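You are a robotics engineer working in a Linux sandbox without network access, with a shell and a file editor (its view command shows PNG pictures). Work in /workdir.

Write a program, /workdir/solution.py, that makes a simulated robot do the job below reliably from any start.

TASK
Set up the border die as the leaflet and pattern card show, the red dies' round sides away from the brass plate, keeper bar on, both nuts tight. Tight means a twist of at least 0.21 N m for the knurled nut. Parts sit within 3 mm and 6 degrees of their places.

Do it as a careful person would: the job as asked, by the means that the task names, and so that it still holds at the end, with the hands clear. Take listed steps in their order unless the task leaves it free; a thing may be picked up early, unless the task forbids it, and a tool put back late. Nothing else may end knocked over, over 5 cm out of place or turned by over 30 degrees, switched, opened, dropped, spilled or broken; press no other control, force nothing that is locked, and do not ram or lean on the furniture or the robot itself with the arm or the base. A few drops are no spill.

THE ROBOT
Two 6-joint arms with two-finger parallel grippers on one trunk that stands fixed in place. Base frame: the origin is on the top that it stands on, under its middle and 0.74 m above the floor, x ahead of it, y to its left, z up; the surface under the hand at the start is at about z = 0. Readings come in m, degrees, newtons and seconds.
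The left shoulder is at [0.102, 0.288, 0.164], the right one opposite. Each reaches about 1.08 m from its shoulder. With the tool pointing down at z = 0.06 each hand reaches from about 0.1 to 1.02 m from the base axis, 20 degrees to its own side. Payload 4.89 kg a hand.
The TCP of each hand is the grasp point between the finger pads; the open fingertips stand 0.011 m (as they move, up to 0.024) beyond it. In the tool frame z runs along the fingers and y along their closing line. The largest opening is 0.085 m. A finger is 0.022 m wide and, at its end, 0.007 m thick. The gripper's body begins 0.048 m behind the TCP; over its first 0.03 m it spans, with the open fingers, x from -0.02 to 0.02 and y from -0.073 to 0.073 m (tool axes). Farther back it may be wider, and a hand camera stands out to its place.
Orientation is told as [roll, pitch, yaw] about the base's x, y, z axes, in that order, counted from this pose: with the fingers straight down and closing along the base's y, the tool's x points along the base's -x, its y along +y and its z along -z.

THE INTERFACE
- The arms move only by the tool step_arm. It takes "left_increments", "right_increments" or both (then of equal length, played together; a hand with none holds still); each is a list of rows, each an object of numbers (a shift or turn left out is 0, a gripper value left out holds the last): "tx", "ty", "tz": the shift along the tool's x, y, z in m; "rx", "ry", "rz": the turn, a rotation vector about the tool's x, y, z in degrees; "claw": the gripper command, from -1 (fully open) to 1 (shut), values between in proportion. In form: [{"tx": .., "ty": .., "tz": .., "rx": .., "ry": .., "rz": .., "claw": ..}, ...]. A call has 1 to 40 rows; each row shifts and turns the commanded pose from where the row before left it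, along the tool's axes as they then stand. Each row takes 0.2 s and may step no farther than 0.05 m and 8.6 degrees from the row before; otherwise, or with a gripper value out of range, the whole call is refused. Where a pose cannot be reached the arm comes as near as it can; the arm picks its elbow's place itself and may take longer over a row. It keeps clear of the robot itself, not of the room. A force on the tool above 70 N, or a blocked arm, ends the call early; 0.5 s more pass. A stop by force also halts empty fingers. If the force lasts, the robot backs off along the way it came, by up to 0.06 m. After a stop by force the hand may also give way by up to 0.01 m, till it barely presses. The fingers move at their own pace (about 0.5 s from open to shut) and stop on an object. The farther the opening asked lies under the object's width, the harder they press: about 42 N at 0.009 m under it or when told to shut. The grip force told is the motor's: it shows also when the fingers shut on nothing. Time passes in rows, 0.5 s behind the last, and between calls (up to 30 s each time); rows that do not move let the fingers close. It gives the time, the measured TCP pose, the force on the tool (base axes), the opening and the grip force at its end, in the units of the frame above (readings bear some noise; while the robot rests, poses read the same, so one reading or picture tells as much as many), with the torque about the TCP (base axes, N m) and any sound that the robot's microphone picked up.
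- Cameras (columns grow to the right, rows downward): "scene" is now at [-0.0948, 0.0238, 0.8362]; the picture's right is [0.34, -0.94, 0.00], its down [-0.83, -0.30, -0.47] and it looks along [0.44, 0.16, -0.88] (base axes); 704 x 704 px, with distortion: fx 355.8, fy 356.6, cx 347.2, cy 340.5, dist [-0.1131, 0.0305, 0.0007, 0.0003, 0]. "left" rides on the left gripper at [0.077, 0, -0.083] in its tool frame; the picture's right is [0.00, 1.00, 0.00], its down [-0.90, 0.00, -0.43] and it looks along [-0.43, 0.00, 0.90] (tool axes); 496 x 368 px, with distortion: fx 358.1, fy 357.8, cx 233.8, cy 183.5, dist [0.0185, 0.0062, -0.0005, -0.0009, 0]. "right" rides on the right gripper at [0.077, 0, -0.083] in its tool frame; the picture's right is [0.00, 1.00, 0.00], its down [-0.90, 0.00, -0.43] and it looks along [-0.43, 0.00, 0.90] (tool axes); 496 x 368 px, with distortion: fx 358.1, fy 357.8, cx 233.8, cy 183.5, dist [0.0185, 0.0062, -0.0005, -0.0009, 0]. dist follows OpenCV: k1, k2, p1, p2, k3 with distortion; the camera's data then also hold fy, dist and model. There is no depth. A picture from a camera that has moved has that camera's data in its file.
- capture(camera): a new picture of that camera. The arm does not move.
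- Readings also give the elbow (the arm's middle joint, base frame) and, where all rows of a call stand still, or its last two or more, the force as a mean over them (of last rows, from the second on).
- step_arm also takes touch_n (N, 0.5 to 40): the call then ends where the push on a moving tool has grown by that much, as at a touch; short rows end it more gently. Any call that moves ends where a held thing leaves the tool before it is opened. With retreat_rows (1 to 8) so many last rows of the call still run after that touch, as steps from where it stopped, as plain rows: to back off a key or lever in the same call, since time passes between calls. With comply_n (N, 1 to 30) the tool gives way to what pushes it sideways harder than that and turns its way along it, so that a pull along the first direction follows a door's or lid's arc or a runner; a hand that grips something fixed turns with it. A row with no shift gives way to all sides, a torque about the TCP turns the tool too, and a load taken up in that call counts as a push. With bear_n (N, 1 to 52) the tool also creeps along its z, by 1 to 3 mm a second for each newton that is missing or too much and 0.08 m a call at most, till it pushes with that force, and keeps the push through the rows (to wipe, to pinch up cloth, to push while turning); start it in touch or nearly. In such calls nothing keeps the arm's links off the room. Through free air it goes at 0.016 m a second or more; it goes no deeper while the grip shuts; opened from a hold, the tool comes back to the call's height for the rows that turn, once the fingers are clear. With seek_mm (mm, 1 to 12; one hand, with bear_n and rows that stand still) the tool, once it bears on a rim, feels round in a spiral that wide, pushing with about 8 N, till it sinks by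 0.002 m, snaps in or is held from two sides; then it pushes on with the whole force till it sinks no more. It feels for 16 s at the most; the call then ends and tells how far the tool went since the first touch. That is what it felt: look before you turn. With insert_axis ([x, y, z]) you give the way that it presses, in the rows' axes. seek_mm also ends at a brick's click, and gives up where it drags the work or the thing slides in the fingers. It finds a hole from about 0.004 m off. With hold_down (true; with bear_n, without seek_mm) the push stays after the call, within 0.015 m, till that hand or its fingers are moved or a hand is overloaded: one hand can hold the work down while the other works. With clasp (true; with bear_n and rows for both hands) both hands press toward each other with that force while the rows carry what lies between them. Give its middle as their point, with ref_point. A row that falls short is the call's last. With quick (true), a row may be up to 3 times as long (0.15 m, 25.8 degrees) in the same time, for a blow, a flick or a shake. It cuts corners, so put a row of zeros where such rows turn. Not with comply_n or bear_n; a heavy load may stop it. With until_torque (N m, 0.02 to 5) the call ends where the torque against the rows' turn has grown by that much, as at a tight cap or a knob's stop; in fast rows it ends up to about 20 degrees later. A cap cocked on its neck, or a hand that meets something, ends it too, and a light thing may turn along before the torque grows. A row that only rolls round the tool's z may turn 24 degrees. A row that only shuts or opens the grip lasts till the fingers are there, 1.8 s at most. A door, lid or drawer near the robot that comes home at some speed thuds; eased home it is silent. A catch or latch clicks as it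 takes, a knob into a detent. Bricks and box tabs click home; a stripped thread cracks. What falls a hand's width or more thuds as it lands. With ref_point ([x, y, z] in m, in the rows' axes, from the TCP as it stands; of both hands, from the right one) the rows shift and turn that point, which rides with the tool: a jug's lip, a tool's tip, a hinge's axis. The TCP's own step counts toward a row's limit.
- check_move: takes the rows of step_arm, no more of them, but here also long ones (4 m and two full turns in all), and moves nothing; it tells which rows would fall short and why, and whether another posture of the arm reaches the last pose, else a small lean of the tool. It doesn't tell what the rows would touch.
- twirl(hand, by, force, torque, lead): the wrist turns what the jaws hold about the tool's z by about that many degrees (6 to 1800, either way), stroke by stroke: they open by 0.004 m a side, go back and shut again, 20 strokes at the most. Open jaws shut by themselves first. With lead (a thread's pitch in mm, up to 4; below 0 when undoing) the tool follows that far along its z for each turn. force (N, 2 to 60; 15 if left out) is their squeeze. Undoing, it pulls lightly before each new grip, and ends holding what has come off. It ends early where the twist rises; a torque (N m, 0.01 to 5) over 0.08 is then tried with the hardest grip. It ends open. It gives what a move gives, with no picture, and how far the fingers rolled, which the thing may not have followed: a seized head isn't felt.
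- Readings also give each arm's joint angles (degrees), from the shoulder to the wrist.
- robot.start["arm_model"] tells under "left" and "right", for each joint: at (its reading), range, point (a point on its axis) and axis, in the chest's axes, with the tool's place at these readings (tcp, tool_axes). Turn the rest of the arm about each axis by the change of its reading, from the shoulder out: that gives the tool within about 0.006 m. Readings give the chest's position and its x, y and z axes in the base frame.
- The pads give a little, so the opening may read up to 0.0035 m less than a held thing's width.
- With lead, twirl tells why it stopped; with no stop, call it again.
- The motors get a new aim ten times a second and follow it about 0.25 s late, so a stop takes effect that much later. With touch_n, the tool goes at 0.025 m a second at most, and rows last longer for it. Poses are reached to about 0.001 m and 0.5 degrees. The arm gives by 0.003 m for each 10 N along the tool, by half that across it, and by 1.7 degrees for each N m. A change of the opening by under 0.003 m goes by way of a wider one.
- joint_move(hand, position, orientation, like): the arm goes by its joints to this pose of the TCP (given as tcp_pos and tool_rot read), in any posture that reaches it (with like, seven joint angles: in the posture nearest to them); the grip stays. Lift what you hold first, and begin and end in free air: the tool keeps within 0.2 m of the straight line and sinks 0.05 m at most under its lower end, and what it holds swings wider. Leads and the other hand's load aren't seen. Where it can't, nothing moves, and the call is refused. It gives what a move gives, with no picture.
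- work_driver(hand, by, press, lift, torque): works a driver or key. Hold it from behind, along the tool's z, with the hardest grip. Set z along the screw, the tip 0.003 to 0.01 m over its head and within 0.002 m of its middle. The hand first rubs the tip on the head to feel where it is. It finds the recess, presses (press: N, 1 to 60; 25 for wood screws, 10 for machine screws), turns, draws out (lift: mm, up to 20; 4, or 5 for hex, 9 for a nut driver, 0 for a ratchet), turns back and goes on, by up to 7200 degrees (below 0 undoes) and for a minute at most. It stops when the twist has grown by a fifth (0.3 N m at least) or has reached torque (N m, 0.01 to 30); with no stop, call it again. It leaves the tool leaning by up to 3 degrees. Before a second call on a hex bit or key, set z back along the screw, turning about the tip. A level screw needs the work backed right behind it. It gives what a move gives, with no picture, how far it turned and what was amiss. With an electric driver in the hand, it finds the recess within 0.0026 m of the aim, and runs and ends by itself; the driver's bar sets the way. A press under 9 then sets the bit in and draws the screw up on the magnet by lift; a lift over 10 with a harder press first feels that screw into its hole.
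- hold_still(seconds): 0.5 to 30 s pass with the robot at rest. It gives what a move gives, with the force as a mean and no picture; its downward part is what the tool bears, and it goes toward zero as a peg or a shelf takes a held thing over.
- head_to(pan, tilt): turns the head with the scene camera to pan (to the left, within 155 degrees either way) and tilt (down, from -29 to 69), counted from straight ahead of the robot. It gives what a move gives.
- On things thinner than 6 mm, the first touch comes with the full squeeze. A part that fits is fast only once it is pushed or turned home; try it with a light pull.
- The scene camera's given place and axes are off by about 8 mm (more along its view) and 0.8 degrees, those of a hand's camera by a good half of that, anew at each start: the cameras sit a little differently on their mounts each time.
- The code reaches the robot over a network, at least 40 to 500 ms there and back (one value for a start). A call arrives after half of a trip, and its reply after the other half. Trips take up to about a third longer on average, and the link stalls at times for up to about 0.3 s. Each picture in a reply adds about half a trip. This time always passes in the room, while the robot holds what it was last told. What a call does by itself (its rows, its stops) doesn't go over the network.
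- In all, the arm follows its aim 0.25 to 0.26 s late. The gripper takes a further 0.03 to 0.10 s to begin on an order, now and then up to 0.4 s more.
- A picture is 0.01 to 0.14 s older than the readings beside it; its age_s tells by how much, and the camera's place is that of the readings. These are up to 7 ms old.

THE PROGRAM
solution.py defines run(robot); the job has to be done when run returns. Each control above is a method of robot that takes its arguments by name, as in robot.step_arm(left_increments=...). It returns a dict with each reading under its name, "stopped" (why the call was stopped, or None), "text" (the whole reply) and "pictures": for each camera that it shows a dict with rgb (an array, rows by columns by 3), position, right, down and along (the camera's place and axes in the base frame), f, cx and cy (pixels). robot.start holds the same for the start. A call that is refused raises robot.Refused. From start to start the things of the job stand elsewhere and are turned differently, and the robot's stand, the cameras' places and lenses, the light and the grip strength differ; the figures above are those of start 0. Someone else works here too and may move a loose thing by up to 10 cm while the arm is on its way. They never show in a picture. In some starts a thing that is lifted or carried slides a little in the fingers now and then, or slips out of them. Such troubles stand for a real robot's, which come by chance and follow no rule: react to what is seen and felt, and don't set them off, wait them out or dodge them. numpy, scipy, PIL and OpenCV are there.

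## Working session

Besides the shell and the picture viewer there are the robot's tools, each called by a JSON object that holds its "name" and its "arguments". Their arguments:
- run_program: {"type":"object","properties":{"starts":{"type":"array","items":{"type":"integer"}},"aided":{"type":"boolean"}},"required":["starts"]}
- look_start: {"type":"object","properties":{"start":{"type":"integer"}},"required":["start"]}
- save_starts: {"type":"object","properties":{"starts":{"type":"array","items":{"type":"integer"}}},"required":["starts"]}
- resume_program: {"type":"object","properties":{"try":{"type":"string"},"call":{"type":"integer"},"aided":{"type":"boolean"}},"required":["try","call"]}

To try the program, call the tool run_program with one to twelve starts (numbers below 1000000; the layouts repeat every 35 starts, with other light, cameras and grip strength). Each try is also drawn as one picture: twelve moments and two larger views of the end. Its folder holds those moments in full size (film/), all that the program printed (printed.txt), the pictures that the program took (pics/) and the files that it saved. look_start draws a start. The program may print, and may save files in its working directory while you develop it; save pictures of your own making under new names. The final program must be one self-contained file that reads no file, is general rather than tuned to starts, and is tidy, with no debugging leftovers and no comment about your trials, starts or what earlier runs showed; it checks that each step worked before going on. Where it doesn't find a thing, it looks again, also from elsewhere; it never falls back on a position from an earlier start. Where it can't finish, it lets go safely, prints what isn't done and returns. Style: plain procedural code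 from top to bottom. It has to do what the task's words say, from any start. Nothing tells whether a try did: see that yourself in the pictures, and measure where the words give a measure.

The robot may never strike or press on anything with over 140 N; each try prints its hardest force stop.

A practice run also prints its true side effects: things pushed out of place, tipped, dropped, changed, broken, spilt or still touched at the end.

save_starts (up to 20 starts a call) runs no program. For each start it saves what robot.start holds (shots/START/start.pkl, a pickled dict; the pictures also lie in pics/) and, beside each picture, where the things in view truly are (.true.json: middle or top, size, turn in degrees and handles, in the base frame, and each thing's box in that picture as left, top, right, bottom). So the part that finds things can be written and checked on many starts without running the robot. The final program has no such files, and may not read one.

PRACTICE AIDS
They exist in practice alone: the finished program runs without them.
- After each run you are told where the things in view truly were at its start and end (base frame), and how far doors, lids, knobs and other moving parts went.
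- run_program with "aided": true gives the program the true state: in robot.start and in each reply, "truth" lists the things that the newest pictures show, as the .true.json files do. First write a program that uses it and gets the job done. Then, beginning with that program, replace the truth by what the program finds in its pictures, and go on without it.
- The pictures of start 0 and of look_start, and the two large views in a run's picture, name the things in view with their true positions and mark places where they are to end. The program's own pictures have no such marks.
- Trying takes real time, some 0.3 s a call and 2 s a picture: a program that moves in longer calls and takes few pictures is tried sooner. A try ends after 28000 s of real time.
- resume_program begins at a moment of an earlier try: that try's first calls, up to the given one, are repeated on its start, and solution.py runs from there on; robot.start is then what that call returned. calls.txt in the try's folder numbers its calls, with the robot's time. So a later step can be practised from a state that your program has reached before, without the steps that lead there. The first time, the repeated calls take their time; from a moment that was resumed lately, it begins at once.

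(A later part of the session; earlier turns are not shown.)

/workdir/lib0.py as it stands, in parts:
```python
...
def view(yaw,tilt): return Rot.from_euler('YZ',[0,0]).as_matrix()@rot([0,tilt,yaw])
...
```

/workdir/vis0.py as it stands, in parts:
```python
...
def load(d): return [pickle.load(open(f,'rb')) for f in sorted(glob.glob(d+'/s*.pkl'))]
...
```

View /workdir/v/a.png

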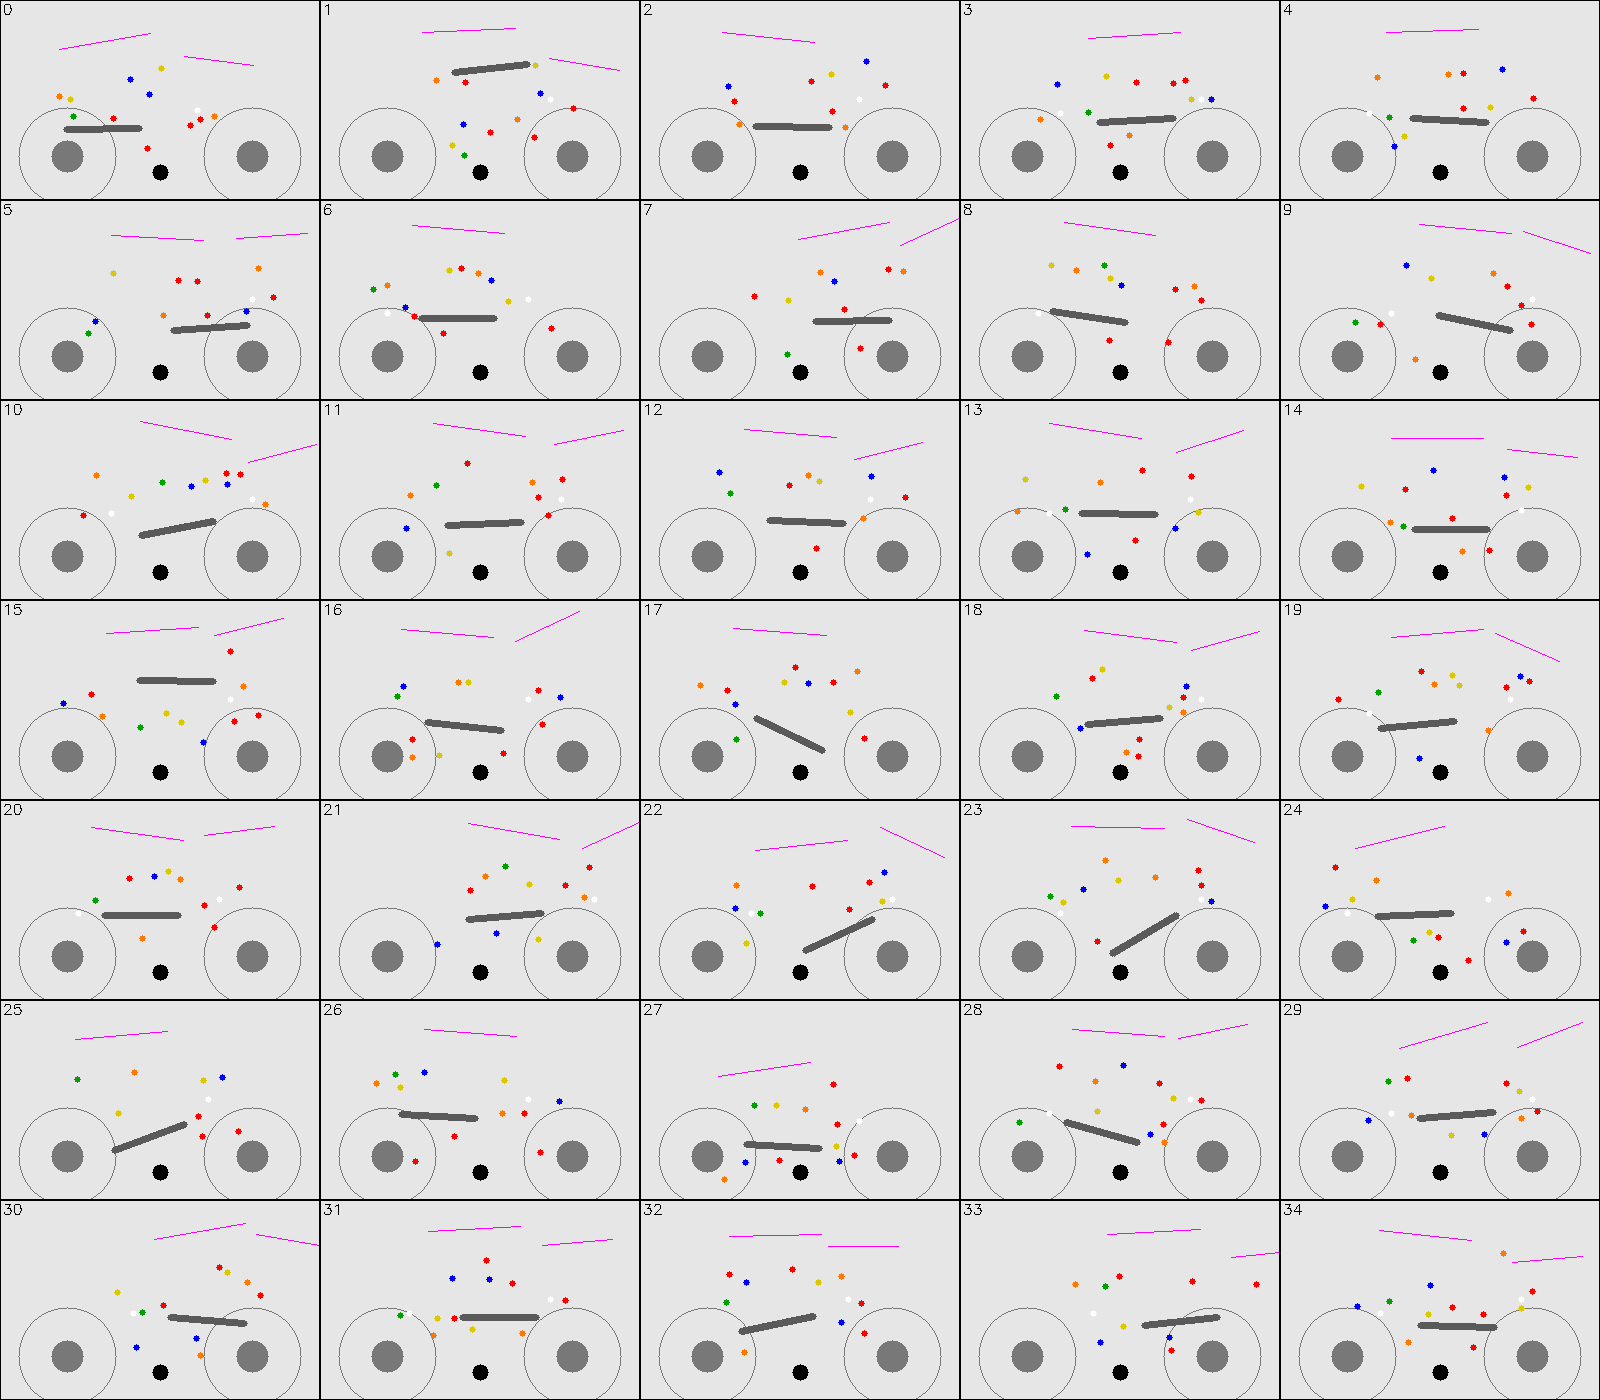

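```bash
mkdir -p /workdir/src && cd /workdir/src && cat > a_head.py <<'E'
"""Sets up the border die: nine dies into the holder, the keeper bar over them, both nuts tight.

Lengths are in m and angles in degrees. A pose of a hand is (x, y, z, yaw, tilt): the fingers always
close along a level line, and a positive tilt points them toward the side of the hand's camera.
A thing has a place (the middle of its underside) and axes; the round side of a red die is its +y.
The holder's x runs along its pockets and its +y points away from the brass plate.
"""
from types import SimpleNamespace

import cv2
import numpy as np
from scipy.spatial.transform import Rotation

# The pattern card from end to end, and the pockets in the leaflet's order.
PATTERN = ("red", "yellow", "red", "blue", "green", "blue", "red", "yellow", "red")
POCKET_ORDER = (4, 3, 5, 1, 7, 2, 6, 0, 8)

# The parts.
PITCH, STUD_X = 0.027, 0.152
HOLDER_LENGTH, HOLDER_WIDTH, HOLDER_TOP, POCKET_FLOOR = 0.344, 0.056, 0.028, 0.010
BOSS_TOP, STUD_TOP = 0.034, 0.068
SHANK_WIDTH, SHANK_TOP, HEAD_WIDTH, DIE_TOP = 0.020, 0.024, 0.014, 0.050
KEEPER_LENGTH, KEEPER_WIDTH, KEEPER_TOP = 0.336, 0.034, 0.010
NUT_WIDTH, NUT_TOP, THREAD_MM = 0.029, 0.013, 1.25
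NUT_TORQUE = 0.32
PAPER_TOP = 0.27

# The robot.
HANDS = ("left", "right")
BASE = {"left": np.array([0.06, 0.42]), "right": np.array([0.06, -0.42])}
SIDE = {"left": 1, "right": -1}
POLE = np.array([-0.01, 0.0])
FINGERTIP, PAD_HALF = 0.024, 0.011
CAMERA_PLACE, CAMERA_VIEW = np.array([0.077, 0.0, -0.083]), np.array([-0.43, 0.0, 0.903])
CARRY_HEIGHT = 0.135

# The map of the table top, as seen from above.
CELL, MAP_CORNER, MAP_SHAPE = 0.004, np.array([-0.24, -1.0]), (260, 450)
UP = np.array([0.0, 0.0, 1.0])


# ---------------------------------------------------------------- geometry

def wrap(angle, period=360):
    return (angle + period / 2) % period - period / 2


def heading(angle):
    return np.array([np.cos(np.radians(angle)), np.sin(np.radians(angle)), 0.0])


def bearing(vector):
    return np.degrees(np.arctan2(vector[1], vector[0]))


def turned(yaw, pitch=0.0, roll=0.0):
    return Rotation.from_euler("xyz", [roll, pitch, yaw], degrees=True).as_matrix()


def tool_axes(yaw, tilt=0.0, roll=0.0):
    return turned(yaw, tilt, roll) * [-1, 1, -1]


def apart(a, b):
    """Distance as seen from above."""
    return np.linalg.norm(np.asarray(a)[..., :2] - np.asarray(b)[..., :2], axis=-1)


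def new_thing(kind, place, axes=None, measured=False):
    return SimpleNamespace(kind=kind, place=np.array(place, float), measured=measured,
                           axes=np.eye(3) if axes is None else axes)


def yaw_of(thing):
    return bearing(thing.axes[:, 0])


def point_of(thing, x, y=0.0, z=0.0):
    return thing.place + thing.axes @ [x, y, z]


def over_bar(bar, points, length, width):
    local = (np.asarray(points) - bar.place) @ bar.axes
    return (abs(local[..., 0]) < length / 2) & (abs(local[..., 1]) < width / 2)


E
cat > b_models.py <<'E'
# ---------------------------------------------------------------- edge models of the parts
# A model has a row for each point on an edge: the point, the edge's direction, the normals of
# the two faces that meet there, and whether the edge shows only as an outline.

def box_outline(length, width, x=0.0):
    return np.array([[-1, -1], [1, -1], [1, 1], [-1, 1]]) * [length / 2, width / 2] + [x, 0]


def round_outline(width, x=0.0, corners=24):
    return np.array([heading(360 * i / corners)[:2] * width / 2 + [x, 0] for i in range(corners)])


def edge_rows(start, end, normal, other_normal, spacing, outline_only=False):
    length = np.linalg.norm(end - start)
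    count = max(1, int(length / spacing))
    return [np.r_[start + (end - start) * (i + 1) / (count + 1), (end - start) / length, normal,
                  other_normal, outline_only] for i in range(count)]


def sides_of(outline):
    """The start, end and outward normal of each side of an anticlockwise outline."""
    corners = np.c_[outline, np.zeros(len(outline))]
    ends = np.roll(corners, -1, axis=0)
    normals = np.cross(ends - corners, UP)
    return list(zip(corners, ends, normals / np.linalg.norm(normals, axis=1)[:, None]))


def prism_edges(outline, bottom, top, spacing, with_foot=True):
    rows, sides = [], sides_of(outline)
    for i, (start, end, normal) in enumerate(sides):
        before = sides[i - 1][2]
        rows += edge_rows(start + top * UP, end + top * UP, normal, UP, spacing)
        if with_foot:
            rows += edge_rows(start + bottom * UP, end + bottom * UP, normal, -UP, spacing)
        rows += edge_rows(start + bottom * UP, start + top * UP, normal, before, spacing,
                          normal @ before > 0.5)
    return rows


def hole_edges(outline, top, chamfer, spacing):
    rows = []
    for start, end, normal in sides_of(outline):
        slope, inner, outer = (UP - normal) / np.sqrt(2), (top - chamfer) * UP, top * UP + chamfer * normal
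        rows += edge_rows(start + inner, end + inner, slope, -normal, spacing)
        rows += edge_rows(start + outer, end + outer, slope, UP, spacing, True)
    return rows


def build_models():
    half = HEAD_WIDTH / 2
    dee = np.array([[-half, -half], [half, -half]] + [heading(a)[:2] * half for a in range(0, 181, 18)])
    shank = prism_edges(box_outline(SHANK_WIDTH, SHANK_WIDTH), 0, SHANK_TOP, 0.003)
    square_die = shank + prism_edges(box_outline(HEAD_WIDTH, HEAD_WIDTH), SHANK_TOP, DIE_TOP, 0.003)
    holder = prism_edges(box_outline(HOLDER_LENGTH, HOLDER_WIDTH), 0, HOLDER_TOP, 0.005, False)
    keeper = prism_edges(box_outline(KEEPER_LENGTH, KEEPER_WIDTH), 0, KEEPER_TOP, 0.005, False)
    for x in PITCH * np.arange(-4, 5):
        holder += hole_edges(box_outline(0.0208, 0.0208, x), HOLDER_TOP, 0.0012, 0.005)
        keeper += hole_edges(box_outline(0.0157, 0.0157, x), KEEPER_TOP, 0.0012, 0.005)
    for x in (-STUD_X, STUD_X):
        holder += prism_edges(round_outline(0.025, x), HOLDER_TOP, BOSS_TOP, 0.007, False)
        holder += prism_edges(round_outline(0.0078, x, 12), BOSS_TOP, STUD_TOP, 0.004, False)
        keeper += hole_edges(round_outline(0.009, x, 12), KEEPER_TOP, 0.0012, 0.005)
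    nut = prism_edges(round_outline(NUT_WIDTH, 0, 32), 0, NUT_TOP, 0.004)
    nut += hole_edges(round_outline(0.0085, 0, 16), NUT_TOP, 0, 0.004)
    models = dict.fromkeys(("blue", "green", "yellow", "white"), square_die)
    models.update(red=shank + prism_edges(dee, SHANK_TOP, DIE_TOP, 0.003), nut=nut, keeper=keeper, holder=holder)
    return {kind: np.array(rows) for kind, rows in models.items()}


MODELS = build_models()


E
cat > c_pictures.py <<'E'
# ---------------------------------------------------------------- pictures

def given_axes(picture):
    u, _, v = np.linalg.svd(np.array([picture["right"], picture["down"], picture["along"]]).T)
    return u @ v


def make_view(job, camera, picture, given_place):
    """A picture with its camera's data and with its pixels sorted by colour, as against the table's wood."""
    image = cv2.GaussianBlur(picture["rgb"].astype(np.float32), (0, 0), 0.5)
    level = np.log(image + 4)
    red, blue, light = level[..., 0] - level[..., 1], level[..., 2] - level[..., 1], level[..., 1]
    brown = (red - blue > 0.42) & (red - blue < 1.0) & (red > 0.05) & (red < 0.4)
    if brown.mean() > 0.05 or camera not in job.wood_colour:
        job.wood_colour[camera] = [np.median(channel[brown]) for channel in (red, blue, light)]
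    red, blue, light = (c - wood for c, wood in zip((red, blue, light), job.wood_colour[camera]))
    grey = (red < -0.08) & (red > -0.35) & (blue > 0.17) & (blue < 0.6)
    masks = {
        "wood": (abs(red) < 0.11) & (abs(blue) < 0.16) & (light > -0.8) & (light < 0.5),
        "red": (red > 0.3) & (blue > -0.25 * red),
        "nut": (red > 0.17) & (blue < -0.3 * red) | (red > -0.1) & (blue < 0.15) & (blue > -0.35) & (light > 0.5),
        "yellow": (red > -0.22) & (red < 0.1) & (blue < -0.4),
        "blue": (red < -0.3) & (blue > 0.62),
        "green": (red < -0.36) & (blue < 0.28),
        "white": grey & (light > 0.3),
        "brass": (red > -0.1) & (red < 0.3) & (blue < -0.3),
        "dark": (light < 0.0) & (blue > 0.17),
    }
    return SimpleNamespace(camera=camera, image=image, masks=masks, light=light, mount=job.mount[camera],
                           given_place=np.array(given_place), given_axes=given_axes(picture),
                           lens=np.array([picture[key] for key in ("f", "fy", "cx", "cy")]),
                           dist=np.array(picture["dist"], float), fingers=np.zeros(light.shape, bool))


def camera_of(view):
    """The camera's place and axes, corrected for the way it sits on its mount."""
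    return (view.given_place + view.given_axes @ view.mount[:3],
            view.given_axes @ Rotation.from_rotvec(view.mount[3:]).as_matrix())


def project(view, points):
    """Pixels of points; those behind or far beside the camera come out far outside the picture."""
    place, axes = camera_of(view)
    local = (np.atleast_2d(points) - place) @ axes
    x, y = (np.clip(local[..., i] / np.maximum(local[..., 2], 1e-3), -3, 3) for i in (0, 1))
    k1, k2, p1, p2, k3 = view.dist
    square = np.minimum(x * x + y * y, 3.0)
    gain = 1 + square * (k1 + square * (k2 + square * k3))
    bent = np.stack([x * gain + 2 * p1 * x * y + p2 * (square + 2 * x * x),
                     y * gain + p1 * (square + 2 * y * y) + 2 * p2 * x * y], axis=-1)
    return bent * view.lens[:2] + view.lens[2:]


def point_at_height(view, pixel, height):
    fx, fy, cx, cy = view.lens
    matrix = np.array([[fx, 0, cx], [0, fy, cy], [0, 0, 1]])
    place, axes = camera_of(view)
    ray = axes @ np.r_[cv2.undistortPoints(np.array([[pixel]], float), matrix, view.dist).ravel(), 1]
    return place + ray * (height - place[2]) / min(ray[2], -1e-3)


def sample(image, pixels):
    """The image's values at an array of pixels; zero outside of it."""
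    grid = np.asarray(pixels, np.float32)
    values = cv2.remap(image.astype(np.float32, copy=False), grid.reshape(-1, grid.shape[-2], 2), None,
                       cv2.INTER_LINEAR)
    return values.reshape(grid.shape[:-1] + image.shape[2:])


def share(view, colour, points):
    """The share of these points that show the colour."""
    return sample(view.masks[colour], project(view, points)).mean()


def ring(middle, radius):
    return np.asarray(middle) + radius * np.array([heading(a) for a in range(0, 360, 15)])


def map_points(height):
    rows, columns = np.indices(MAP_SHAPE)
    return np.dstack([MAP_CORNER[0] + CELL * rows, MAP_CORNER[1] + CELL * columns, np.full(MAP_SHAPE, height)])


def map_value(grid, points):
    cells = np.clip(np.round((np.asarray(points)[..., :2] - MAP_CORNER) / CELL), 0, np.array(MAP_SHAPE) - 1)
    return grid[cells[..., 0].astype(int), cells[..., 1].astype(int)]


def from_above(view, colour, height):
    return sample(view.masks[colour], project(view, map_points(height)))


def disc(width):
    return cv2.getStructuringElement(cv2.MORPH_ELLIPSE, (int(width) | 1, int(width) | 1))


E
cat > d_find.py <<'E'
# ---------------------------------------------------------------- finding things roughly

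def find_bar(body, wood, length, width):
    """The bar of this size on the map that has wood along both sides: (score, place, yaw)."""
    size = max(MAP_SHAPE)
    long, wide = int(length / CELL) | 1, int(width / CELL) | 1
    best = (-np.inf, None, None)
    for yaw in np.arange(-180, 0, 1.5):
        warp = cv2.getRotationMatrix2D((MAP_SHAPE[1] / 2, MAP_SHAPE[0] / 2), 90 - yaw, 1)
        warp[:, 2] += (size - np.array(MAP_SHAPE[::-1])) / 2
        inside, around = (cv2.warpAffine(grid, warp, (size, size)) for grid in (body, wood))
        flank, shift = cv2.blur(around, (1, 5)), wide // 2 + 3
        ridge = cv2.blur(inside, (1, wide)) * np.minimum(np.roll(flank, shift, 0), np.roll(flank, -shift, 0))
        score = cv2.blur(ridge - 0.5 * cv2.blur(around, (1, wide)), (long, 1))
        _, peak, _, spot = cv2.minMaxLoc(score)
        if peak > best[0]:
            column, row = cv2.invertAffineTransform(warp) @ [*spot, 1]
            best = (peak, np.r_[MAP_CORNER + CELL * np.array([row, column]), 0], yaw)
    return best


def find_holder(view):
    dark, wood = (from_above(view, colour, HOLDER_TOP * 0.6) for colour in ("dark", "wood"))
    score, place, yaw = find_bar(dark, wood, HOLDER_LENGTH + 0.016, HOLDER_WIDTH + 0.004)
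    return (new_thing("holder", place, turned(yaw)) if score > 0.25 else None),score


def find_keeper(job, view):
    points = map_points(KEEPER_TOP)
    pixels = project(view, points)
    holder = over_bar(job.holder, points, HOLDER_LENGTH + 0.06, HOLDER_WIDTH + 0.03)
    metal = sample(~view.masks["wood"] & ~view.fingers & (view.light > -0.35), pixels) * ~holder
    metal = cv2.morphologyEx(metal, cv2.MORPH_CLOSE, disc(5))
    wood = np.maximum(sample(view.masks["wood"], pixels) * (1 - metal), holder)
    score, place, yaw = find_bar(metal, wood, KEEPER_LENGTH, KEEPER_WIDTH)
    return (new_thing("keeper", place, turned(yaw)) if score > 0.25 else None),score


def find_blobs(view, kind):
    """Patches of this kind's colour and size that have table around their foot."""
    eye, axes = camera_of(view)
    height, least, most = (0.009, 250e-6, 1100e-6) if kind == "nut" else (0.038, 110e-6, 750e-6)
    mask = view.masks[kind].astype(np.uint8)
    if view.camera != "scene":
        mask = cv2.morphologyEx(cv2.morphologyEx(mask, cv2.MORPH_OPEN, disc(3)), cv2.MORPH_CLOSE, disc(5))
    count, _, stats, middles = cv2.connectedComponentsWithStats(mask)
    found = []
    for (left, top, wide, high, area), middle in zip(stats[1:], middles[1:]):
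        if area < 8:
            continue
        point = point_at_height(view, middle, height)
        across = np.cross(point - eye, axes[:, 0])
        spans = np.array([across, np.cross(point - eye, across)])
        spans *= 1e-3 / np.linalg.norm(spans, axis=1)[:, None]
        pixel_area = 1e-6 / max(abs(np.linalg.det(project(view, point + spans) - project(view, point))), 1e-9)
        foot = point * [1, 1, 0]
        cut = min(left, top, mask.shape[1] - left - wide, mask.shape[0] - top - high) < 1
        if (least < area * pixel_area < most and max(wide, high) * np.sqrt(pixel_area) < 0.055 and not cut
                and share(view, "wood", ring(foot, 0.027)) > 0.25):
            found.append(new_thing(kind, foot)); found[-1].area=area*pixel_area*1e6
    return found


E
cd .. && cat > t1.py <<'E'
import pickle,json,glob,sys,time
exec(''.join(open('src/'+f).read() for f in('a_head.py','b_models.py','c_pictures.py','d_find.py')))
K={'red':'red','blu':'blue','gre':'green','yel':'yellow','whi':'white','knu':'nut','kee':'keeper'}
np.set_printoptions(precision=3,suppress=True,linewidth=200)
tot=miss=0
for s in list(range(38))+[70,71]:
    st=pickle.load(open(f'shots/{s}/start.pkl','rb')); job=SimpleNamespace(wood_colour={},mount={c:np.zeros(6) for c in('scene','left','right')})
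    p=st['pictures']['scene']; v=make_view(job,'scene',p,p['position'])
    T=[t for t in json.load(open(f'shots/{s}/pics/000_scene.true.json'))['things'] if t['name'][:3] in K]
    t0=time.time(); job.holder,hs=find_holder(v); k,ks=find_keeper(job,v) if job.holder else (None,0); t1=time.time()
    F=[b for kind in('red','blue','green','yellow','white','nut') for b in find_blobs(v,kind)]
    out=f"{s} H {hs:.2f} {job.holder.place[:2] if job.holder else None} {yaw_of(job.holder) if job.holder else 0:.0f} K {ks:.2f}"
    used=set()
    for t in T:
        kind=K[t['name'][:3]]
        if kind=='keeper':
            out+=f" {(k.place[:2]-t['centre'][:2]) if k else None} {wrap(yaw_of(k)-t['yaw'],180) if k else 0:.0f}"; continue
    for t in T:
        kind=K[t['name'][:3]]
        if kind=='keeper': continue
        m=[i for i,b in enumerate(F) if b.kind==kind and apart(b.place,t['centre'])<.035]; tot+=1
        if not m: out+=f" MISS {kind}{t['box'][:2]}"; miss+=1
        used|=set(m)
    out+=''.join(f" +{b.kind}{project(v,b.place)[0].round().astype(int)}" for i,b in enumerate(F) if i not in used)
    print(out)
print(tot,miss,t1-t0)
E
python t1.py
```

```text
0 H 0.31 [0.28  0.144] -90 K 0.21 None 0 MISS red[355, 427] +white[238 276] +white[233 301] +white[278 407] +nut[437 408]
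1 H 0.60 [ 0.328 -0.008] -90 K 0.74 [-0.001 -0.003] 0 +yellow[468 246] +yellow[457 247] +white[153 391] +white[307 485]
2 H 0.66 [0.324 0.051] -92 K 0.85 [-0.001  0.004] -0 +red[439 285] +white[437 274] +white[153 424] +white[334 460]
3 H 0.64 [ 0.336 -0.044] -90 K 0.84 [0.009 0.004] 0 +yellow[505 279] +yellow[523 281] +white[365 524] +white[184 538]
4 H 0.56 [0.32  0.016] -90 K 0.85 [-0.004  0.014] 0 MISS white[194, 355] +red[446 255] +yellow[480 259] +yellow[329 354] +yellow[347 354] +white[471 338]
5 H 0.67 [ 0.336 -0.088] -90 K 0.49 [0.006 0.017] 0 MISS red[485, 295] +yellow[467 243] +yellow[455 245] +white[229 371] +white[310 463]
6 H 0.67 [0.324 0.088] -90 K 0.89 [-0.003 -0.008] 0 +yellow[497 315] +yellow[325 371]
7 H 0.55 [ 0.332 -0.2  ] -90 K 0.51 [0.006 0.002] 0 +red[430 173] +yellow[470 155] +yellow[462 162] +yellow[357 299] +white[231 351] +white[143 461]
8 H 0.63 [0.332 0.036] -90 K 0.81 [ 0.008 -0.01 ] 0 +yellow[523 302] +white[486 340] +white[381 475]
9 H 0.62 [ 0.324 -0.092] -90 K 0.71 [-0.001  0.011] 0 +yellow[446 261] +white[436 430] +white[351 451] +white[126 475] +white[221 480] +nut[261 476]
10 H 0.60 [ 0.32  -0.092] -90 K 0.84 [-0.005  0.006] -1 +red[439 266] +yellow[477 261] +white[173 241] +white[606 388]
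11 H 0.66 [ 0.324 -0.048] -90 K 0.80 [-0.002  0.007] -2 MISS yellow[268, 465] +red[444 290] +yellow[475 294] +white[223 402] +white[357 500]
12 H 0.63 [0.32  0.012] -90 K 0.78 [-0.004  0.013] 0 +red[406 272] +yellow[452 268] +yellow[437 273] +white[131 237] +white[212 364] +white[319 447]
13 H 0.60 [ 0.326 -0.005] -92 K 0.78 [-0.001 -0.003] -2 +red[463 264] +yellow[488 271] +yellow[495 270]
14 H 0.67 [ 0.264 -0.048] -90 K 0.84 [-0.009  0.006] 0 +yellow[459 277] +yellow[474 276] +white[227 387] +white[320 461] +white[209 489]
15 H 0.60 [0.328 0.008] -90 K 0.85 [0.001 0.006] 1 +red[425 298] +yellow[472 298] +yellow[458 301] +white[134 271] +white[206 419] +white[319 531]
16 H 0.60 [0.336 0.104] -90 K 0.79 [0.011 0.007] 2 MISS red[197, 371] +red[434 203] +yellow[487 200] +yellow[477 204] +white[499 472]
17 H 0.68 [0.308 0.   ] -90 K 0.75 [-0.016  0.003] -1 +yellow[516 263] +white[494 341] +white[334 460] +white[374 463]
18 H 0.60 [ 0.335 -0.051] -88 K 0.85 [ 0.007 -0.01 ] 1 MISS nut[365, 418] +red[467 277] +yellow[509 277] +yellow[496 280] +white[256 359] +white[335 457]
19 H 0.66 [0.324 0.   ] -90 K 0.78 [-0.     0.002] -0 +yellow[481 275] +yellow[497 282] +white[369 454]
20 H 0.62 [0.316 0.045] -88 K 0.88 [-0.011 -0.005] 2 +yellow[501 223] +yellow[516 223] +yellow[342 318] +white[ 37 411]Traceback (most recent call last):
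  File "/workdir/t1.py", line 22, in <module>
    if not m: out+=f" MISS {kind}{t['box'][:2]}"; miss+=1
                                  ~^^^^^^^
KeyError: 'box'
```

```bash
cd /workdir/src && python - <<'E'
s=open('d_find.py').read()
s=s.replace("    return (new_thing(\"holder\", place, turned(yaw)) if score > 0.25 else None),score","    return new_thing(\"holder\", place, turned(yaw)) if score > 0.25 else None")
s=s.replace("    return (new_thing(\"keeper\", place, turned(yaw)) if score > 0.25 else None),score","    return new_thing(\"keeper\", place, turned(yaw)) if score > 0.25 else None")
s=s.replace("; found[-1].area=area*pixel_area*1e6","")
s=s.replace("    count, _, stats, middles","    _, _, stats, middles")
s+='''def note_wall(job, view):
    """The right arm is kept within the right edge of the table, as a wall may stand behind it."""
    wood = cv2.morphologyEx((from_above(view, "wood", 0) > 0.5).astype(np.uint8), cv2.MORPH_OPEN, disc(7))
    _, labels, stats, _ = cv2.connectedComponentsWithStats(wood)
    table = np.isin(labels, 1 + np.flatnonzero(stats[1:, cv2.CC_STAT_AREA] * CELL ** 2 > 0.02))
    job.wall = min(MAP_CORNER[1] + CELL * np.argmax(table.sum(axis=0) * CELL > 0.1), -0.54) - 0.02


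def note_backdrop(job, view):
    """For each y of the map, the x at which the leaflet, the card or the table's far edge begins."""
    points = map_points(0)
    wood = from_above(view, "wood", 0) > 0.5
    free = wood | over_bar(job.holder, points, HOLDER_LENGTH + 0.1, HOLDER_WIDTH + 0.07)
    covered = cv2.morphologyEx((~free).astype(np.uint8), cv2.MORPH_OPEN, disc(0.06 / CELL)) > 0
    covered &= points[..., 0] > job.holder.place[0] + 0.03
    foot = np.where(covered, points[..., 0], 1.0).min(axis=0)
    foot[foot < job.holder.place[0] + 0.05] = 1.0
    job.backdrop = cv2.erode(foot[None], np.ones((1, 11)))[0]


def before_backdrop(job, points):
    """How far points lie in front of the leaflet's and the card's foot."""
    points = np.asarray(points)
    columns = np.clip((points[..., 1] - MAP_CORNER[1]) / CELL, 0, MAP_SHAPE[1] - 1).astype(int)
    return job.backdrop[columns] - points[..., 0]


def lies_loose(job, thing):
    """Whether a loose part can be here: on the table, and neither the robot's, a bar's nor a print's colours."""
    keeper = job.keeper and over_bar(job.keeper, thing.place, KEEPER_LENGTH + 0.03, KEEPER_WIDTH + 0.02)
    return (before_backdrop(job, thing.place) > -0.005 and thing.place[1] > job.wall
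            and not over_bar(job.holder, thing.place, HOLDER_LENGTH + 0.07, HOLDER_WIDTH + 0.01)
            and not (keeper and thing.kind == "white") and apart(thing.place, POLE) > 0.05
            and min(apart(thing.place, BASE[hand]) for hand in HANDS) > 0.085)


def note_things(job, view):
    """Brings the list of loose dies and nuts up to date with a picture."""
    job.things = [thing for thing in job.things if share(view, "wood", ring(thing.place + 0.008 * UP, 0.011)) < 0.95]
    for kind in ("red", "yellow", "blue", "green", "white", "nut"):
        for new in find_blobs(view, kind):
            same = [old for old in job.things if old.kind == kind and apart(old.place, new.place) < 0.022]
            if lies_loose(job, new) and not (same and view.camera == "scene"):
                job.things = [old for old in job.things if not any(old is other for other in same)] + [new]


'''
open('d_find.py','w').write(s)
E
cat > e_fit.py <<'E'
# ---------------------------------------------------------------- measuring things by their edges

def visible_edges(view, thing):
    """The points of a thing's edges that face the camera, and the edges' normals in the picture."""
    model = MODELS[thing.kind]
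    sight = (camera_of(view)[0] - thing.place) @ thing.axes - model[:, :3]
    one, other = ((sight * model[:, i:i + 3]).sum(axis=1) > 0 for i in (6, 9))
    rows = model[np.where(model[:, 12] > 0, one ^ other, one | other)]
    points = thing.place + rows[:, :3] @ thing.axes.T
    along = project(view, points + 1e-3 * rows[:, 3:6] @ thing.axes.T) - project(view, points)
    return points, along[:, ::-1] * [-1, 1] / (np.linalg.norm(along, axis=1)[:, None] + 1e-9)


def best_match(view, guesses, shifts):
    """Of these guesses, each tried at each shift, the one whose edges the picture shows best."""
    across, down = (cv2.Sobel(view.image, cv2.CV_32F, *order, scale=1 / 8) for order in ((1, 0), (0, 1)))
    contrast = np.dstack([(across * across).sum(axis=2), 2 * (across * down).sum(axis=2),
                          (down * down).sum(axis=2), view.clear])
    best = None
    for guess in guesses:
        points, normals = visible_edges(view, guess)
        values = sample(contrast, project(view, points + np.asarray(shifts)[:, None]))
        mix = np.c_[normals[:, 0] ** 2, normals[:, 0] * normals[:, 1], normals[:, 1] ** 2]
        strength = np.sqrt(abs((values[..., :3] * mix).sum(axis=2)))
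        scores = ((strength / (strength + 8) - 0.3) * values[..., 3]).sum(axis=1)
        if best is None or scores.max() > best.score:
            best = new_thing(guess.kind, guess.place + shifts[np.argmax(scores)], guess.axes)
            best.score = scores.max()
    return best


def shift_grid(first, second, step):
    """Shifts from -first to first and from -second to second (two vectors)."""
    counts = [2 * int(np.linalg.norm(vector) / step) + 1 for vector in (first, second)]
    return np.array([a * np.asarray(first) + b * np.asarray(second)
                     for a in np.linspace(-1, 1, counts[0]) for b in np.linspace(-1, 1, counts[1])])


def edge_offsets(view, points, normals, reach):
    """How many pixels along its normal each point lies from an edge, whether it has one, and whether it is in view."""
    pixels, steps = project(view, points), np.arange(-reach - 1, reach + 1.01, 0.5)
    across = pixels[:, None] + normals[:, None] * steps[:, None]
    profile = sum(sample(view.image, across + side * normals[:, None, ::-1] * [-1, 1]) for side in (-1, 0, 1)) / 3
    slope, steps = np.linalg.norm(profile[:, 2:] - profile[:, :-2], axis=2), steps[1:-1]
    peak = np.argmax((slope * np.exp(-0.5 * (steps / reach) ** 2))[:, 1:-1], axis=1) + 1
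    before, top, after = (slope[np.arange(len(peak)), peak + i] for i in (-1, 0, 1))
    offsets = steps[peak] + 0.5 * np.clip(0.5 * (before - after) / (before - 2 * top + after - 1e-9), -1, 1)
    in_view = sample(view.clear, pixels) > 0.99
    return offsets, in_view & (top >= before) & (top >= after) & (top > 3), in_view


def refine(views, thing, leeway, frame=np.eye(3), mount_leeway=(0,) * 6):
    """Fits a thing's pose, and the camera's mount if that has leeway, to the edges in the pictures.

    A leeway tells how far a pose may be off: three shifts and three turns (radians) in the frame's axes.
    The thing's quality is the share of its edges that the pictures show where they should be.
    """
    scale, change = np.r_[leeway, mount_leeway], np.zeros(12)
    for reach in (3, 3, 2, 2, 1.5, 1.5):
        slopes, offsets, in_view = [], [], 0
        for view in views:
            points, normals = visible_edges(view, thing)
            offset, found, seen = edge_offsets(view, points, normals, reach)
            pull = np.stack([((project(view, points + 1e-4 * axis) - project(view, points)) * normals).sum(axis=1)
                             for axis in np.eye(3)], axis=1) / 1e-4
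            eye, axes = camera_of(view)
            slopes.append(np.hstack([pull @ frame, np.cross(points - thing.place, pull) @ frame,
                                     -pull @ axes, -np.cross(points - eye, pull) @ axes])[found] * scale)
            offsets.append(offset[found])
            in_view += seen.sum()
        slopes, offsets, step = np.vstack(slopes), np.concatenate(offsets), np.zeros(12)
        for width in (reach / 2, reach / 3, 0.5, 0.4):
            weights = 1 / (1 + ((offsets - slopes @ step) / width) ** 2)
            step = np.linalg.solve((slopes.T * weights) @ slopes + np.eye(12), (slopes.T * weights) @ offsets - change)
        change += step
        thing.quality = (abs(offsets - slopes @ step) < 0.7).sum() / max(in_view, 40)
        step = step * scale
        thing.place = thing.place + frame @ step[:3]
        thing.axes = Rotation.from_rotvec(frame @ step[3:6]).as_matrix() @ thing.axes
        views[0].mount[:] += step[6:]
    thing.measured = True
    return thing


ON_TABLE = (0.01, 0.01, 0.0003, 0, 0, 0.2)


def measure_bar(view, bar, table):
    guesses = [new_thing(bar.kind, np.r_[bar.place[:2], table], turned(yaw_of(bar) + turn))
               for turn in np.arange(-4, 4.1, 1)]
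    step = (camera_of(view)[0][2] - table) / view.lens[0] * 2
    bar = best_match(view, guesses, shift_grid(0.015 * bar.axes[:, 0], 0.024 * bar.axes[:, 1], step))
    bar = refine([view], bar, ON_TABLE)
    bar = best_match(view, [bar], PITCH * np.arange(-4, 5)[:, None] * bar.axes[:, 0])
    return refine([view], bar, ON_TABLE)


def turn_to_arc(view, die):
    """Turns a red die by quarters, so that its round side is where the white arc on its top bulges."""
    arc = np.array([0.0042 * heading(angle) for angle in range(45, 136, 15)]) + DIE_TOP * UP
    options = [die.axes @ turned(quarter) for quarter in (0, 90, 180, 270)]
    paleness = [sample(view.light, project(view, die.place + arc @ axes.T)).mean() for axes in options]
    print("   arc", np.round(paleness, 2))  #D
    return new_thing("red", die.place, options[np.argmax(paleness)])


def measure_small(view, blob, table):
    """The pose of the nut, or of the standing or lying die, that shows as this blob."""
    shifts = shift_grid([0.004, 0, 0], [0, 0.004, 0], 0.00066)
    foot = np.r_[blob.place[:2], table]
    if blob.kind == "nut":
        return refine([view], best_match(view, [new_thing("nut", foot)], 1.5 * shifts), (0.01, 0.01, 0.0003, 0, 0, 0))
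    yaws = range(0, 360 if blob.kind == "red" else 90, 6)
    standing = best_match(view, [new_thing(blob.kind, foot, turned(yaw)) for yaw in yaws], shifts)
    head = point_at_height(view, project(view, blob.place + 0.038 * UP)[0], table + SHANK_WIDTH / 2)
    lying = best_match(view, [new_thing(blob.kind, head - 0.037 * heading(yaw), turned(yaw, 90))
                              for yaw in range(0, 360, 6)], shifts)
    print("   scores", round(standing.score, 1), round(lying.score, 1))  #D
    if lying.score > standing.score:
        return refine([view], lying, ON_TABLE)
    die = refine([view], standing, ON_TABLE)
    return refine([view], turn_to_arc(view, die), ON_TABLE) if die.kind == "red" else die


def measure(job, view, thing):
    """The thing as this picture shows it, also if it has been moved meanwhile; None if it doesn't show."""
    table = job.holder.place[2]
    if thing.kind == "keeper":
        found = measure_bar(view, thing, table)
        rough = found.quality < 0.6 and find_keeper(job, view)
        found = measure_bar(view, rough, table) if rough else found
    else:
        blobs = [blob for blob in find_blobs(view, thing.kind) if lies_loose(job, blob)]
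        if not blobs:
            return None
        found = measure_small(view, min(blobs, key=lambda blob: apart(blob.place, thing.place)), table)
    print("   measured", found.kind, found.place.round(4), round(yaw_of(found), 1), "up", found.axes[2, 2].round(2), "q", round(found.quality, 2))  #D
    return found if found.quality > 0.45 else None


E
python - <<'E'
s=open('c_pictures.py').read()
s=s.replace('''    return SimpleNamespace(camera=camera, image=image, masks=masks, light=light, mount=job.mount[camera],''','''    clear = np.pad(np.ones(np.subtract(light.shape, 8), np.float32), 4)
    return SimpleNamespace(camera=camera, image=image, masks=masks, light=light, clear=clear, mount=job.mount[camera],''')
s=s.replace(''', fingers=np.zeros(light.shape, bool))''',')')
s+='''def look(job, camera):
    picture = job.robot.capture(camera=camera)["pictures"][camera]
    if camera == "scene":
        return make_view(job, camera, picture, picture["position"])
    pose = pose_of(job, camera)
    view = make_view(job, camera, picture, pose[:3] + given_axes(picture) @ job.camera_offset[camera])
    points = gripper_points(job.now[camera + "_grip_width"])
    for side in (-1, 1):
        for front, back in ((0.03, -0.014), (-0.012, -0.05)):
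            finger = points[(side * points[:, 1] > 0) & (points[:, 2] < front) & (points[:, 2] > back)]
            outline = project(view, pose[:3] + finger @ tool_axes(*pose[3:]).T)
            cv2.fillConvexPoly(view.clear, cv2.convexHull(outline.astype(np.int32)), 0)
    dev_view(job, view)  #D
    return view


'''
open('c_pictures.py','w').write(s)
s=open('d_find.py').read()
s=s.replace("~view.fingers &","(view.clear > 0) &")
open('d_find.py','w').write(s)
E
cat > f_move.py <<'E'
# ---------------------------------------------------------------- room for the arm

def gripper_points(opening):
    """Points on the skin of the fingers, the gripper's body, its camera and the wrist, in the tool frame."""
    inner = opening / 2
    tip = FINGERTIP - 0.013 * max(0.0, (opening - 0.035) / 0.05) ** 1.5
    sections = [(tip, PAD_HALF, inner), (tip, PAD_HALF, inner + 0.0075), (tip - 0.008, PAD_HALF, inner + 0.012),
                (tip - 0.022, PAD_HALF, inner + 0.014), (-0.013, PAD_HALF, inner), (-0.013, PAD_HALF, inner + 0.014),
                (-0.023, 0.014, inner + 0.033), (-0.036, 0.02, inner + 0.038), (-0.048, 0.02, 0.02),
                (-0.048, 0.02, max(0.06, inner + 0.035)), (-0.07, 0.02, 0.075)]
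    points = [(i * x, j * y, z) for z, x, y in sections for i in (-1, 0, 1) for j in (-1, 1)]
    points += [(x, y, z) for x in (0.05, 0.1) for y in (-0.025, 0, 0.025) for z in (-0.065, -0.11)]
    points += [radius * heading(angle) + z * UP for angle in range(0, 360, 45)
               for z, radius in ((-0.08, 0.042), (-0.13, 0.045), (-0.19, 0.05), (-0.25, 0.065))]
    return np.array(points)


def arm_shape(hand, pose):
    """The bearing of the arm's plane, its wrist's distance from the base, its stretch, elbow and forearm end."""
    along = tool_axes(*pose[3:])[:, 2]
    wrist = pose[:3] - 0.242 * along
    shoulder = np.r_[BASE[hand], 0.164]
    radius = apart(wrist, shoulder)
    plane = bearing(wrist - shoulder) + SIDE[hand] * np.degrees(np.arcsin(min(1.0, 0.133 / radius)))
    link = np.cross(heading(plane + 90), along)
    end = wrist + 0.1 * link / np.linalg.norm(link) - shoulder
    out, up = end @ heading(plane), end[2]
    stretch = np.hypot(out, up)
    rise = np.arctan2(up, out) + np.arccos(np.clip((0.425 ** 2 + stretch ** 2 - 0.392 ** 2) / (0.85 * stretch), -1, 1))
    elbow = shoulder + 0.425 * (np.cos(rise) * heading(plane) + np.sin(rise) * UP)
    return SimpleNamespace(plane=plane, radius=radius, stretch=stretch, elbow=elbow,
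                           end=shoulder + out * heading(plane) + up * UP)


def obstacles(job, but=None):
    """What stands on the table, as upright cylinders (x, y, radius, top)."""
    filled = HOLDER_TOP if not job.done else POCKET_FLOOR + DIE_TOP
    found = [(*POLE, 0.03, 1.0), (*POLE, 0.06, 0.03)] + [(*BASE[hand], 0.075, 0.25) for hand in HANDS]
    for x in np.linspace(-0.162, 0.162, 37):
        found += [(*point_of(job.holder, x, y)[:2], 0.012, HOLDER_TOP) for y in (-0.017, 0, 0.017)]
    found += [(*point_of(job.holder, x)[:2], 0.012, filled) for x in PITCH * np.arange(-4, 5)]
    for side in (-1, 1):
        found += [(*point_of(job.holder, side * STUD_X)[:2], 0.015, STUD_TOP),
                  (*point_of(job.holder, side * 0.185)[:2], 0.014, 0.012)]
    for thing in job.things + [job.keeper]:
        if thing is None or but and thing.kind == but.kind and apart(thing.place, but.place) < 0.022:
            continue
        if thing.kind == "keeper":
            found += [(*point_of(thing, x)[:2], 0.018, KEEPER_TOP) for x in np.linspace(-0.155, 0.155, 32)]
        else:
            found.append((*thing.place[:2], 0.015, NUT_TOP) if thing.kind == "nut" else (*thing.place[:2], 0.013, DIE_TOP))
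    return np.array(found)


def room_at(job, cylinders, points):
    """The least distance of these points from the things, the leaflet, the card and the wall."""
    cylinders = cylinders[cylinders[:, 3] > points[:, 2].min() - 0.03]
    beside = apart(points[:, None], cylinders[None]) - cylinders[:, 2]
    things = np.maximum(beside, points[:, 2:] - cylinders[:, 3]).min()
    paper = np.maximum(0.9 * (before_backdrop(job, points) + 0.45 * points[:, 2]), points[:, 2] - PAPER_TOP).min()
    return min(things, paper, points[:, 1].min() - job.wall)


def room_for(job, hand, pose, points, cylinders):
    """The room that the arm has at this pose; below zero if it would touch something or is out of reach."""
    arm = arm_shape(hand, pose)
    if arm.radius < 0.2 or arm.stretch > 0.805 or abs(arm.plane) > 165:
        return -1.0
    return min(room_at(job, cylinders, pose[:3] + points @ tool_axes(*pose[3:]).T),
               min(arm.elbow[1], arm.end[1]) - 0.07 - job.wall)


# ---------------------------------------------------------------- moving

def pose_of(job, hand):
    _, tilt, yaw = job.now[hand + "_tool_rot"]
    return unwound(hand, np.r_[job.now[hand + "_tcp_pos"], yaw, tilt])


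def unwound(hand, pose):
    """The pose with its yaw counted the way that the wrist can turn."""
    plane = arm_shape(hand, pose).plane
    return np.r_[pose[:3], plane + wrap(pose[3] - plane), pose[4]]


def raised(pose, by):
    return pose + [0, 0, by, 0, 0]


def backed(pose, by):
    return np.r_[pose[:3] - by * tool_axes(*pose[3:])[:, 2], pose[3:]]


def poses_along(corners, step=0.04, turn=8.0):
    poses = []
    for start, end in zip(corners, corners[1:]):
        count = int(max(np.linalg.norm((end - start)[:3]) / step, np.linalg.norm((end - start)[3:]) / turn)) + 1
        poses += [start + (end - start) * (i + 1) / count for i in range(count)]
    return poses


def rows_through(job, hand, poses):
    roll, tilt, yaw = job.now[hand + "_tool_rot"]
    place, axes, rows = np.array(job.now[hand + "_tcp_pos"]), tool_axes(yaw, tilt, roll), []
    for pose in poses:
        next_axes = tool_axes(*pose[3:])
        row = np.r_[(pose[:3] - place) @ axes, Rotation.from_matrix(axes.T @ next_axes).as_rotvec(degrees=True)]
        rows.append(dict(zip(("tx", "ty", "tz", "rx", "ry", "rz"), row.tolist())))
        place, axes = pose[:3], next_axes
    return rows


def play(job, hand, rows, **options):
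    job.now = job.robot.step_arm(**{hand + "_increments": rows}, **options)
    return job.now["stopped"] is None


def claw_for(opening):
    return float(np.clip(1 - 2 * opening / 0.085, -1, 1))


def set_opening(job, hand, opening):
    play(job, hand, [{"claw": claw_for(opening)}])
    return job.now[hand + "_grip_width"]


def drive(job, hand, corners, step=0.04, rest=0, opening=None, **options):
    """Moves through the corners; tells whether the hand got to the last one."""
    rows = rows_through(job, hand, poses_along([pose_of(job, hand)] + list(corners), step)) + [{}] * rest
    if opening is not None:
        rows[0]["claw"] = claw_for(opening)
    for first in range(0, len(rows), 40):
        if not play(job, hand, rows[first:first + 40], **options):
            return False
    return np.linalg.norm((pose_of(job, hand) - corners[-1])[:3]) < 0.008


def move(job, hand, pose, **options):
    """A straight move that turns the hand the short way."""
    yaw = pose_of(job, hand)[3]
    return drive(job, hand, [np.r_[pose[:3], yaw + wrap(pose[3] - yaw), pose[4]]], **options)


def settle(job, hand, pose):
    """Moves to a pose and corrects what is left of the error."""
    for _ in range(4):
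        if not move(job, hand, pose, step=0.02):
            return False
        error = pose_of(job, hand) - pose
        if apart(error, [0, 0]) < 0.0004 and abs(error[2]) < 0.001 and abs(wrap(error[3])) < 0.3:
            break
    return True


def in_reach(job, hand, corners):
    rows = rows_through(job, hand, poses_along([pose_of(job, hand)] + list(corners), 0.4, 90))
    return "fall short" not in job.robot.check_move(**{hand + "_increments": rows})["text"]


def routes(hand, start, end):
    """Ways from one pose to another: straight or by a turning place in the open, low or high."""
    azimuth = (bearing(start[:2] - BASE[hand]) + bearing(end[:2] - BASE[hand])) / 2
    radius = max(0.34, (apart(start, BASE[hand]) + apart(end, BASE[hand])) / 2)
    hubs = [BASE[hand] + radius * heading(azimuth)[:2], np.array([0.3, 0.25 * BASE[hand][1]])]
    for height in (CARRY_HEIGHT, 0.22, 0.36):
        up, down = (raised(pose, max(0, height - pose[2])) for pose in (start, end))
        yield [up, down, end]
        for hub in hubs:
            turning = []
            for pose in (up, down):
                there = np.r_[hub, min(up[2], down[2]), pose[3:]]
                there[3] += arm_shape(hand, there).plane - arm_shape(hand, pose).plane
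                turning.append(there)
            yield [up, *turning, down, end]


def find_route(job, hand, end, points, cylinders, onward=()):
    """The corners of a free way to a pose from which the onward poses are in reach too, or None."""
    start, end = pose_of(job, hand), unwound(hand, end)
    onward = [np.r_[pose[:3], end[3] + wrap(pose[3] - end[3]), pose[4]] for pose in onward]
    needed = min(0.008, room_for(job, hand, start, points, cylinders) - 0.002,
                 room_for(job, hand, end, points, cylinders) - 0.002)
    refusals = 0
    for route in routes(hand, start, end):
        corners = [b for a, b in zip([start] + route, route) if abs(b - a).max() > 0.002] or [end]
        if all(room_for(job, hand, pose, points, cylinders) > needed for pose in poses_along([start] + corners, 0.03, 15)):
            if in_reach(job, hand, corners + onward):
                return corners
            refusals += 1
            if refusals == 4:
                break
    return None


def travel(job, hand, poses, opening):
    """Takes an empty hand to the first of these poses that it can get to."""
    points, cylinders = gripper_points(opening), obstacles(job)
    for pose in poses:
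        route = room_for(job, hand, pose, points, cylinders) > 0.01 and find_route(job, hand, pose, points, cylinders)
        if route:
            return drive(job, hand, route, rest=2, opening=opening)
    return False


def park(job, hand):
    """Draws an arm back, high and to its own side, out of the other's way and out of the head's view."""
    if not job.parked[hand]:
        poses = [np.r_[BASE[hand] + 0.26 * heading(SIDE[hand] * angle)[:2], 0.42, SIDE[hand] * angle, 0]
                 for angle in (45, 30, 15, 0, -15)]
        job.parked[hand] = travel(job, hand, poses, 0.05)


def look_at(job, hand, point, distance, attitudes):
    """A picture of a point from that far, at the first of the attitudes (yaw, tilt) that is in reach."""
    poses = [np.r_[point - tool_axes(*attitude) @ (CAMERA_PLACE + distance * CAMERA_VIEW), attitude]
             for attitude in attitudes]
    return look(job, hand) if travel(job, hand, poses, 0.085) else None


E
cat > g_job.py <<'E'
# ---------------------------------------------------------------- getting to know the table

def holder_views(job, hand):
    """Pictures of the holder from its near side, from both ends and from straight above."""
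    holder, views = job.holder, []
    front = wrap(yaw_of(holder) + 90, 180)
    for x, distance, yaws, tilts in ((0, 0.32, (0, 25, -25), (0, 15)), (0.04, 0.22, (90, 70), (0,)),
                                     (-0.04, 0.22, (-90, -70), (0,)), (0, 0.26, (-50, 50, 0), (25, 15))):
        middle = holder.place + x * heading(front + 90) + HOLDER_TOP * UP
        views.append(look_at(job, hand, middle, distance, [(front + yaw, tilt) for tilt in tilts for yaw in yaws]))
    return [view for view in views if view]


def calibrate(job, hand):
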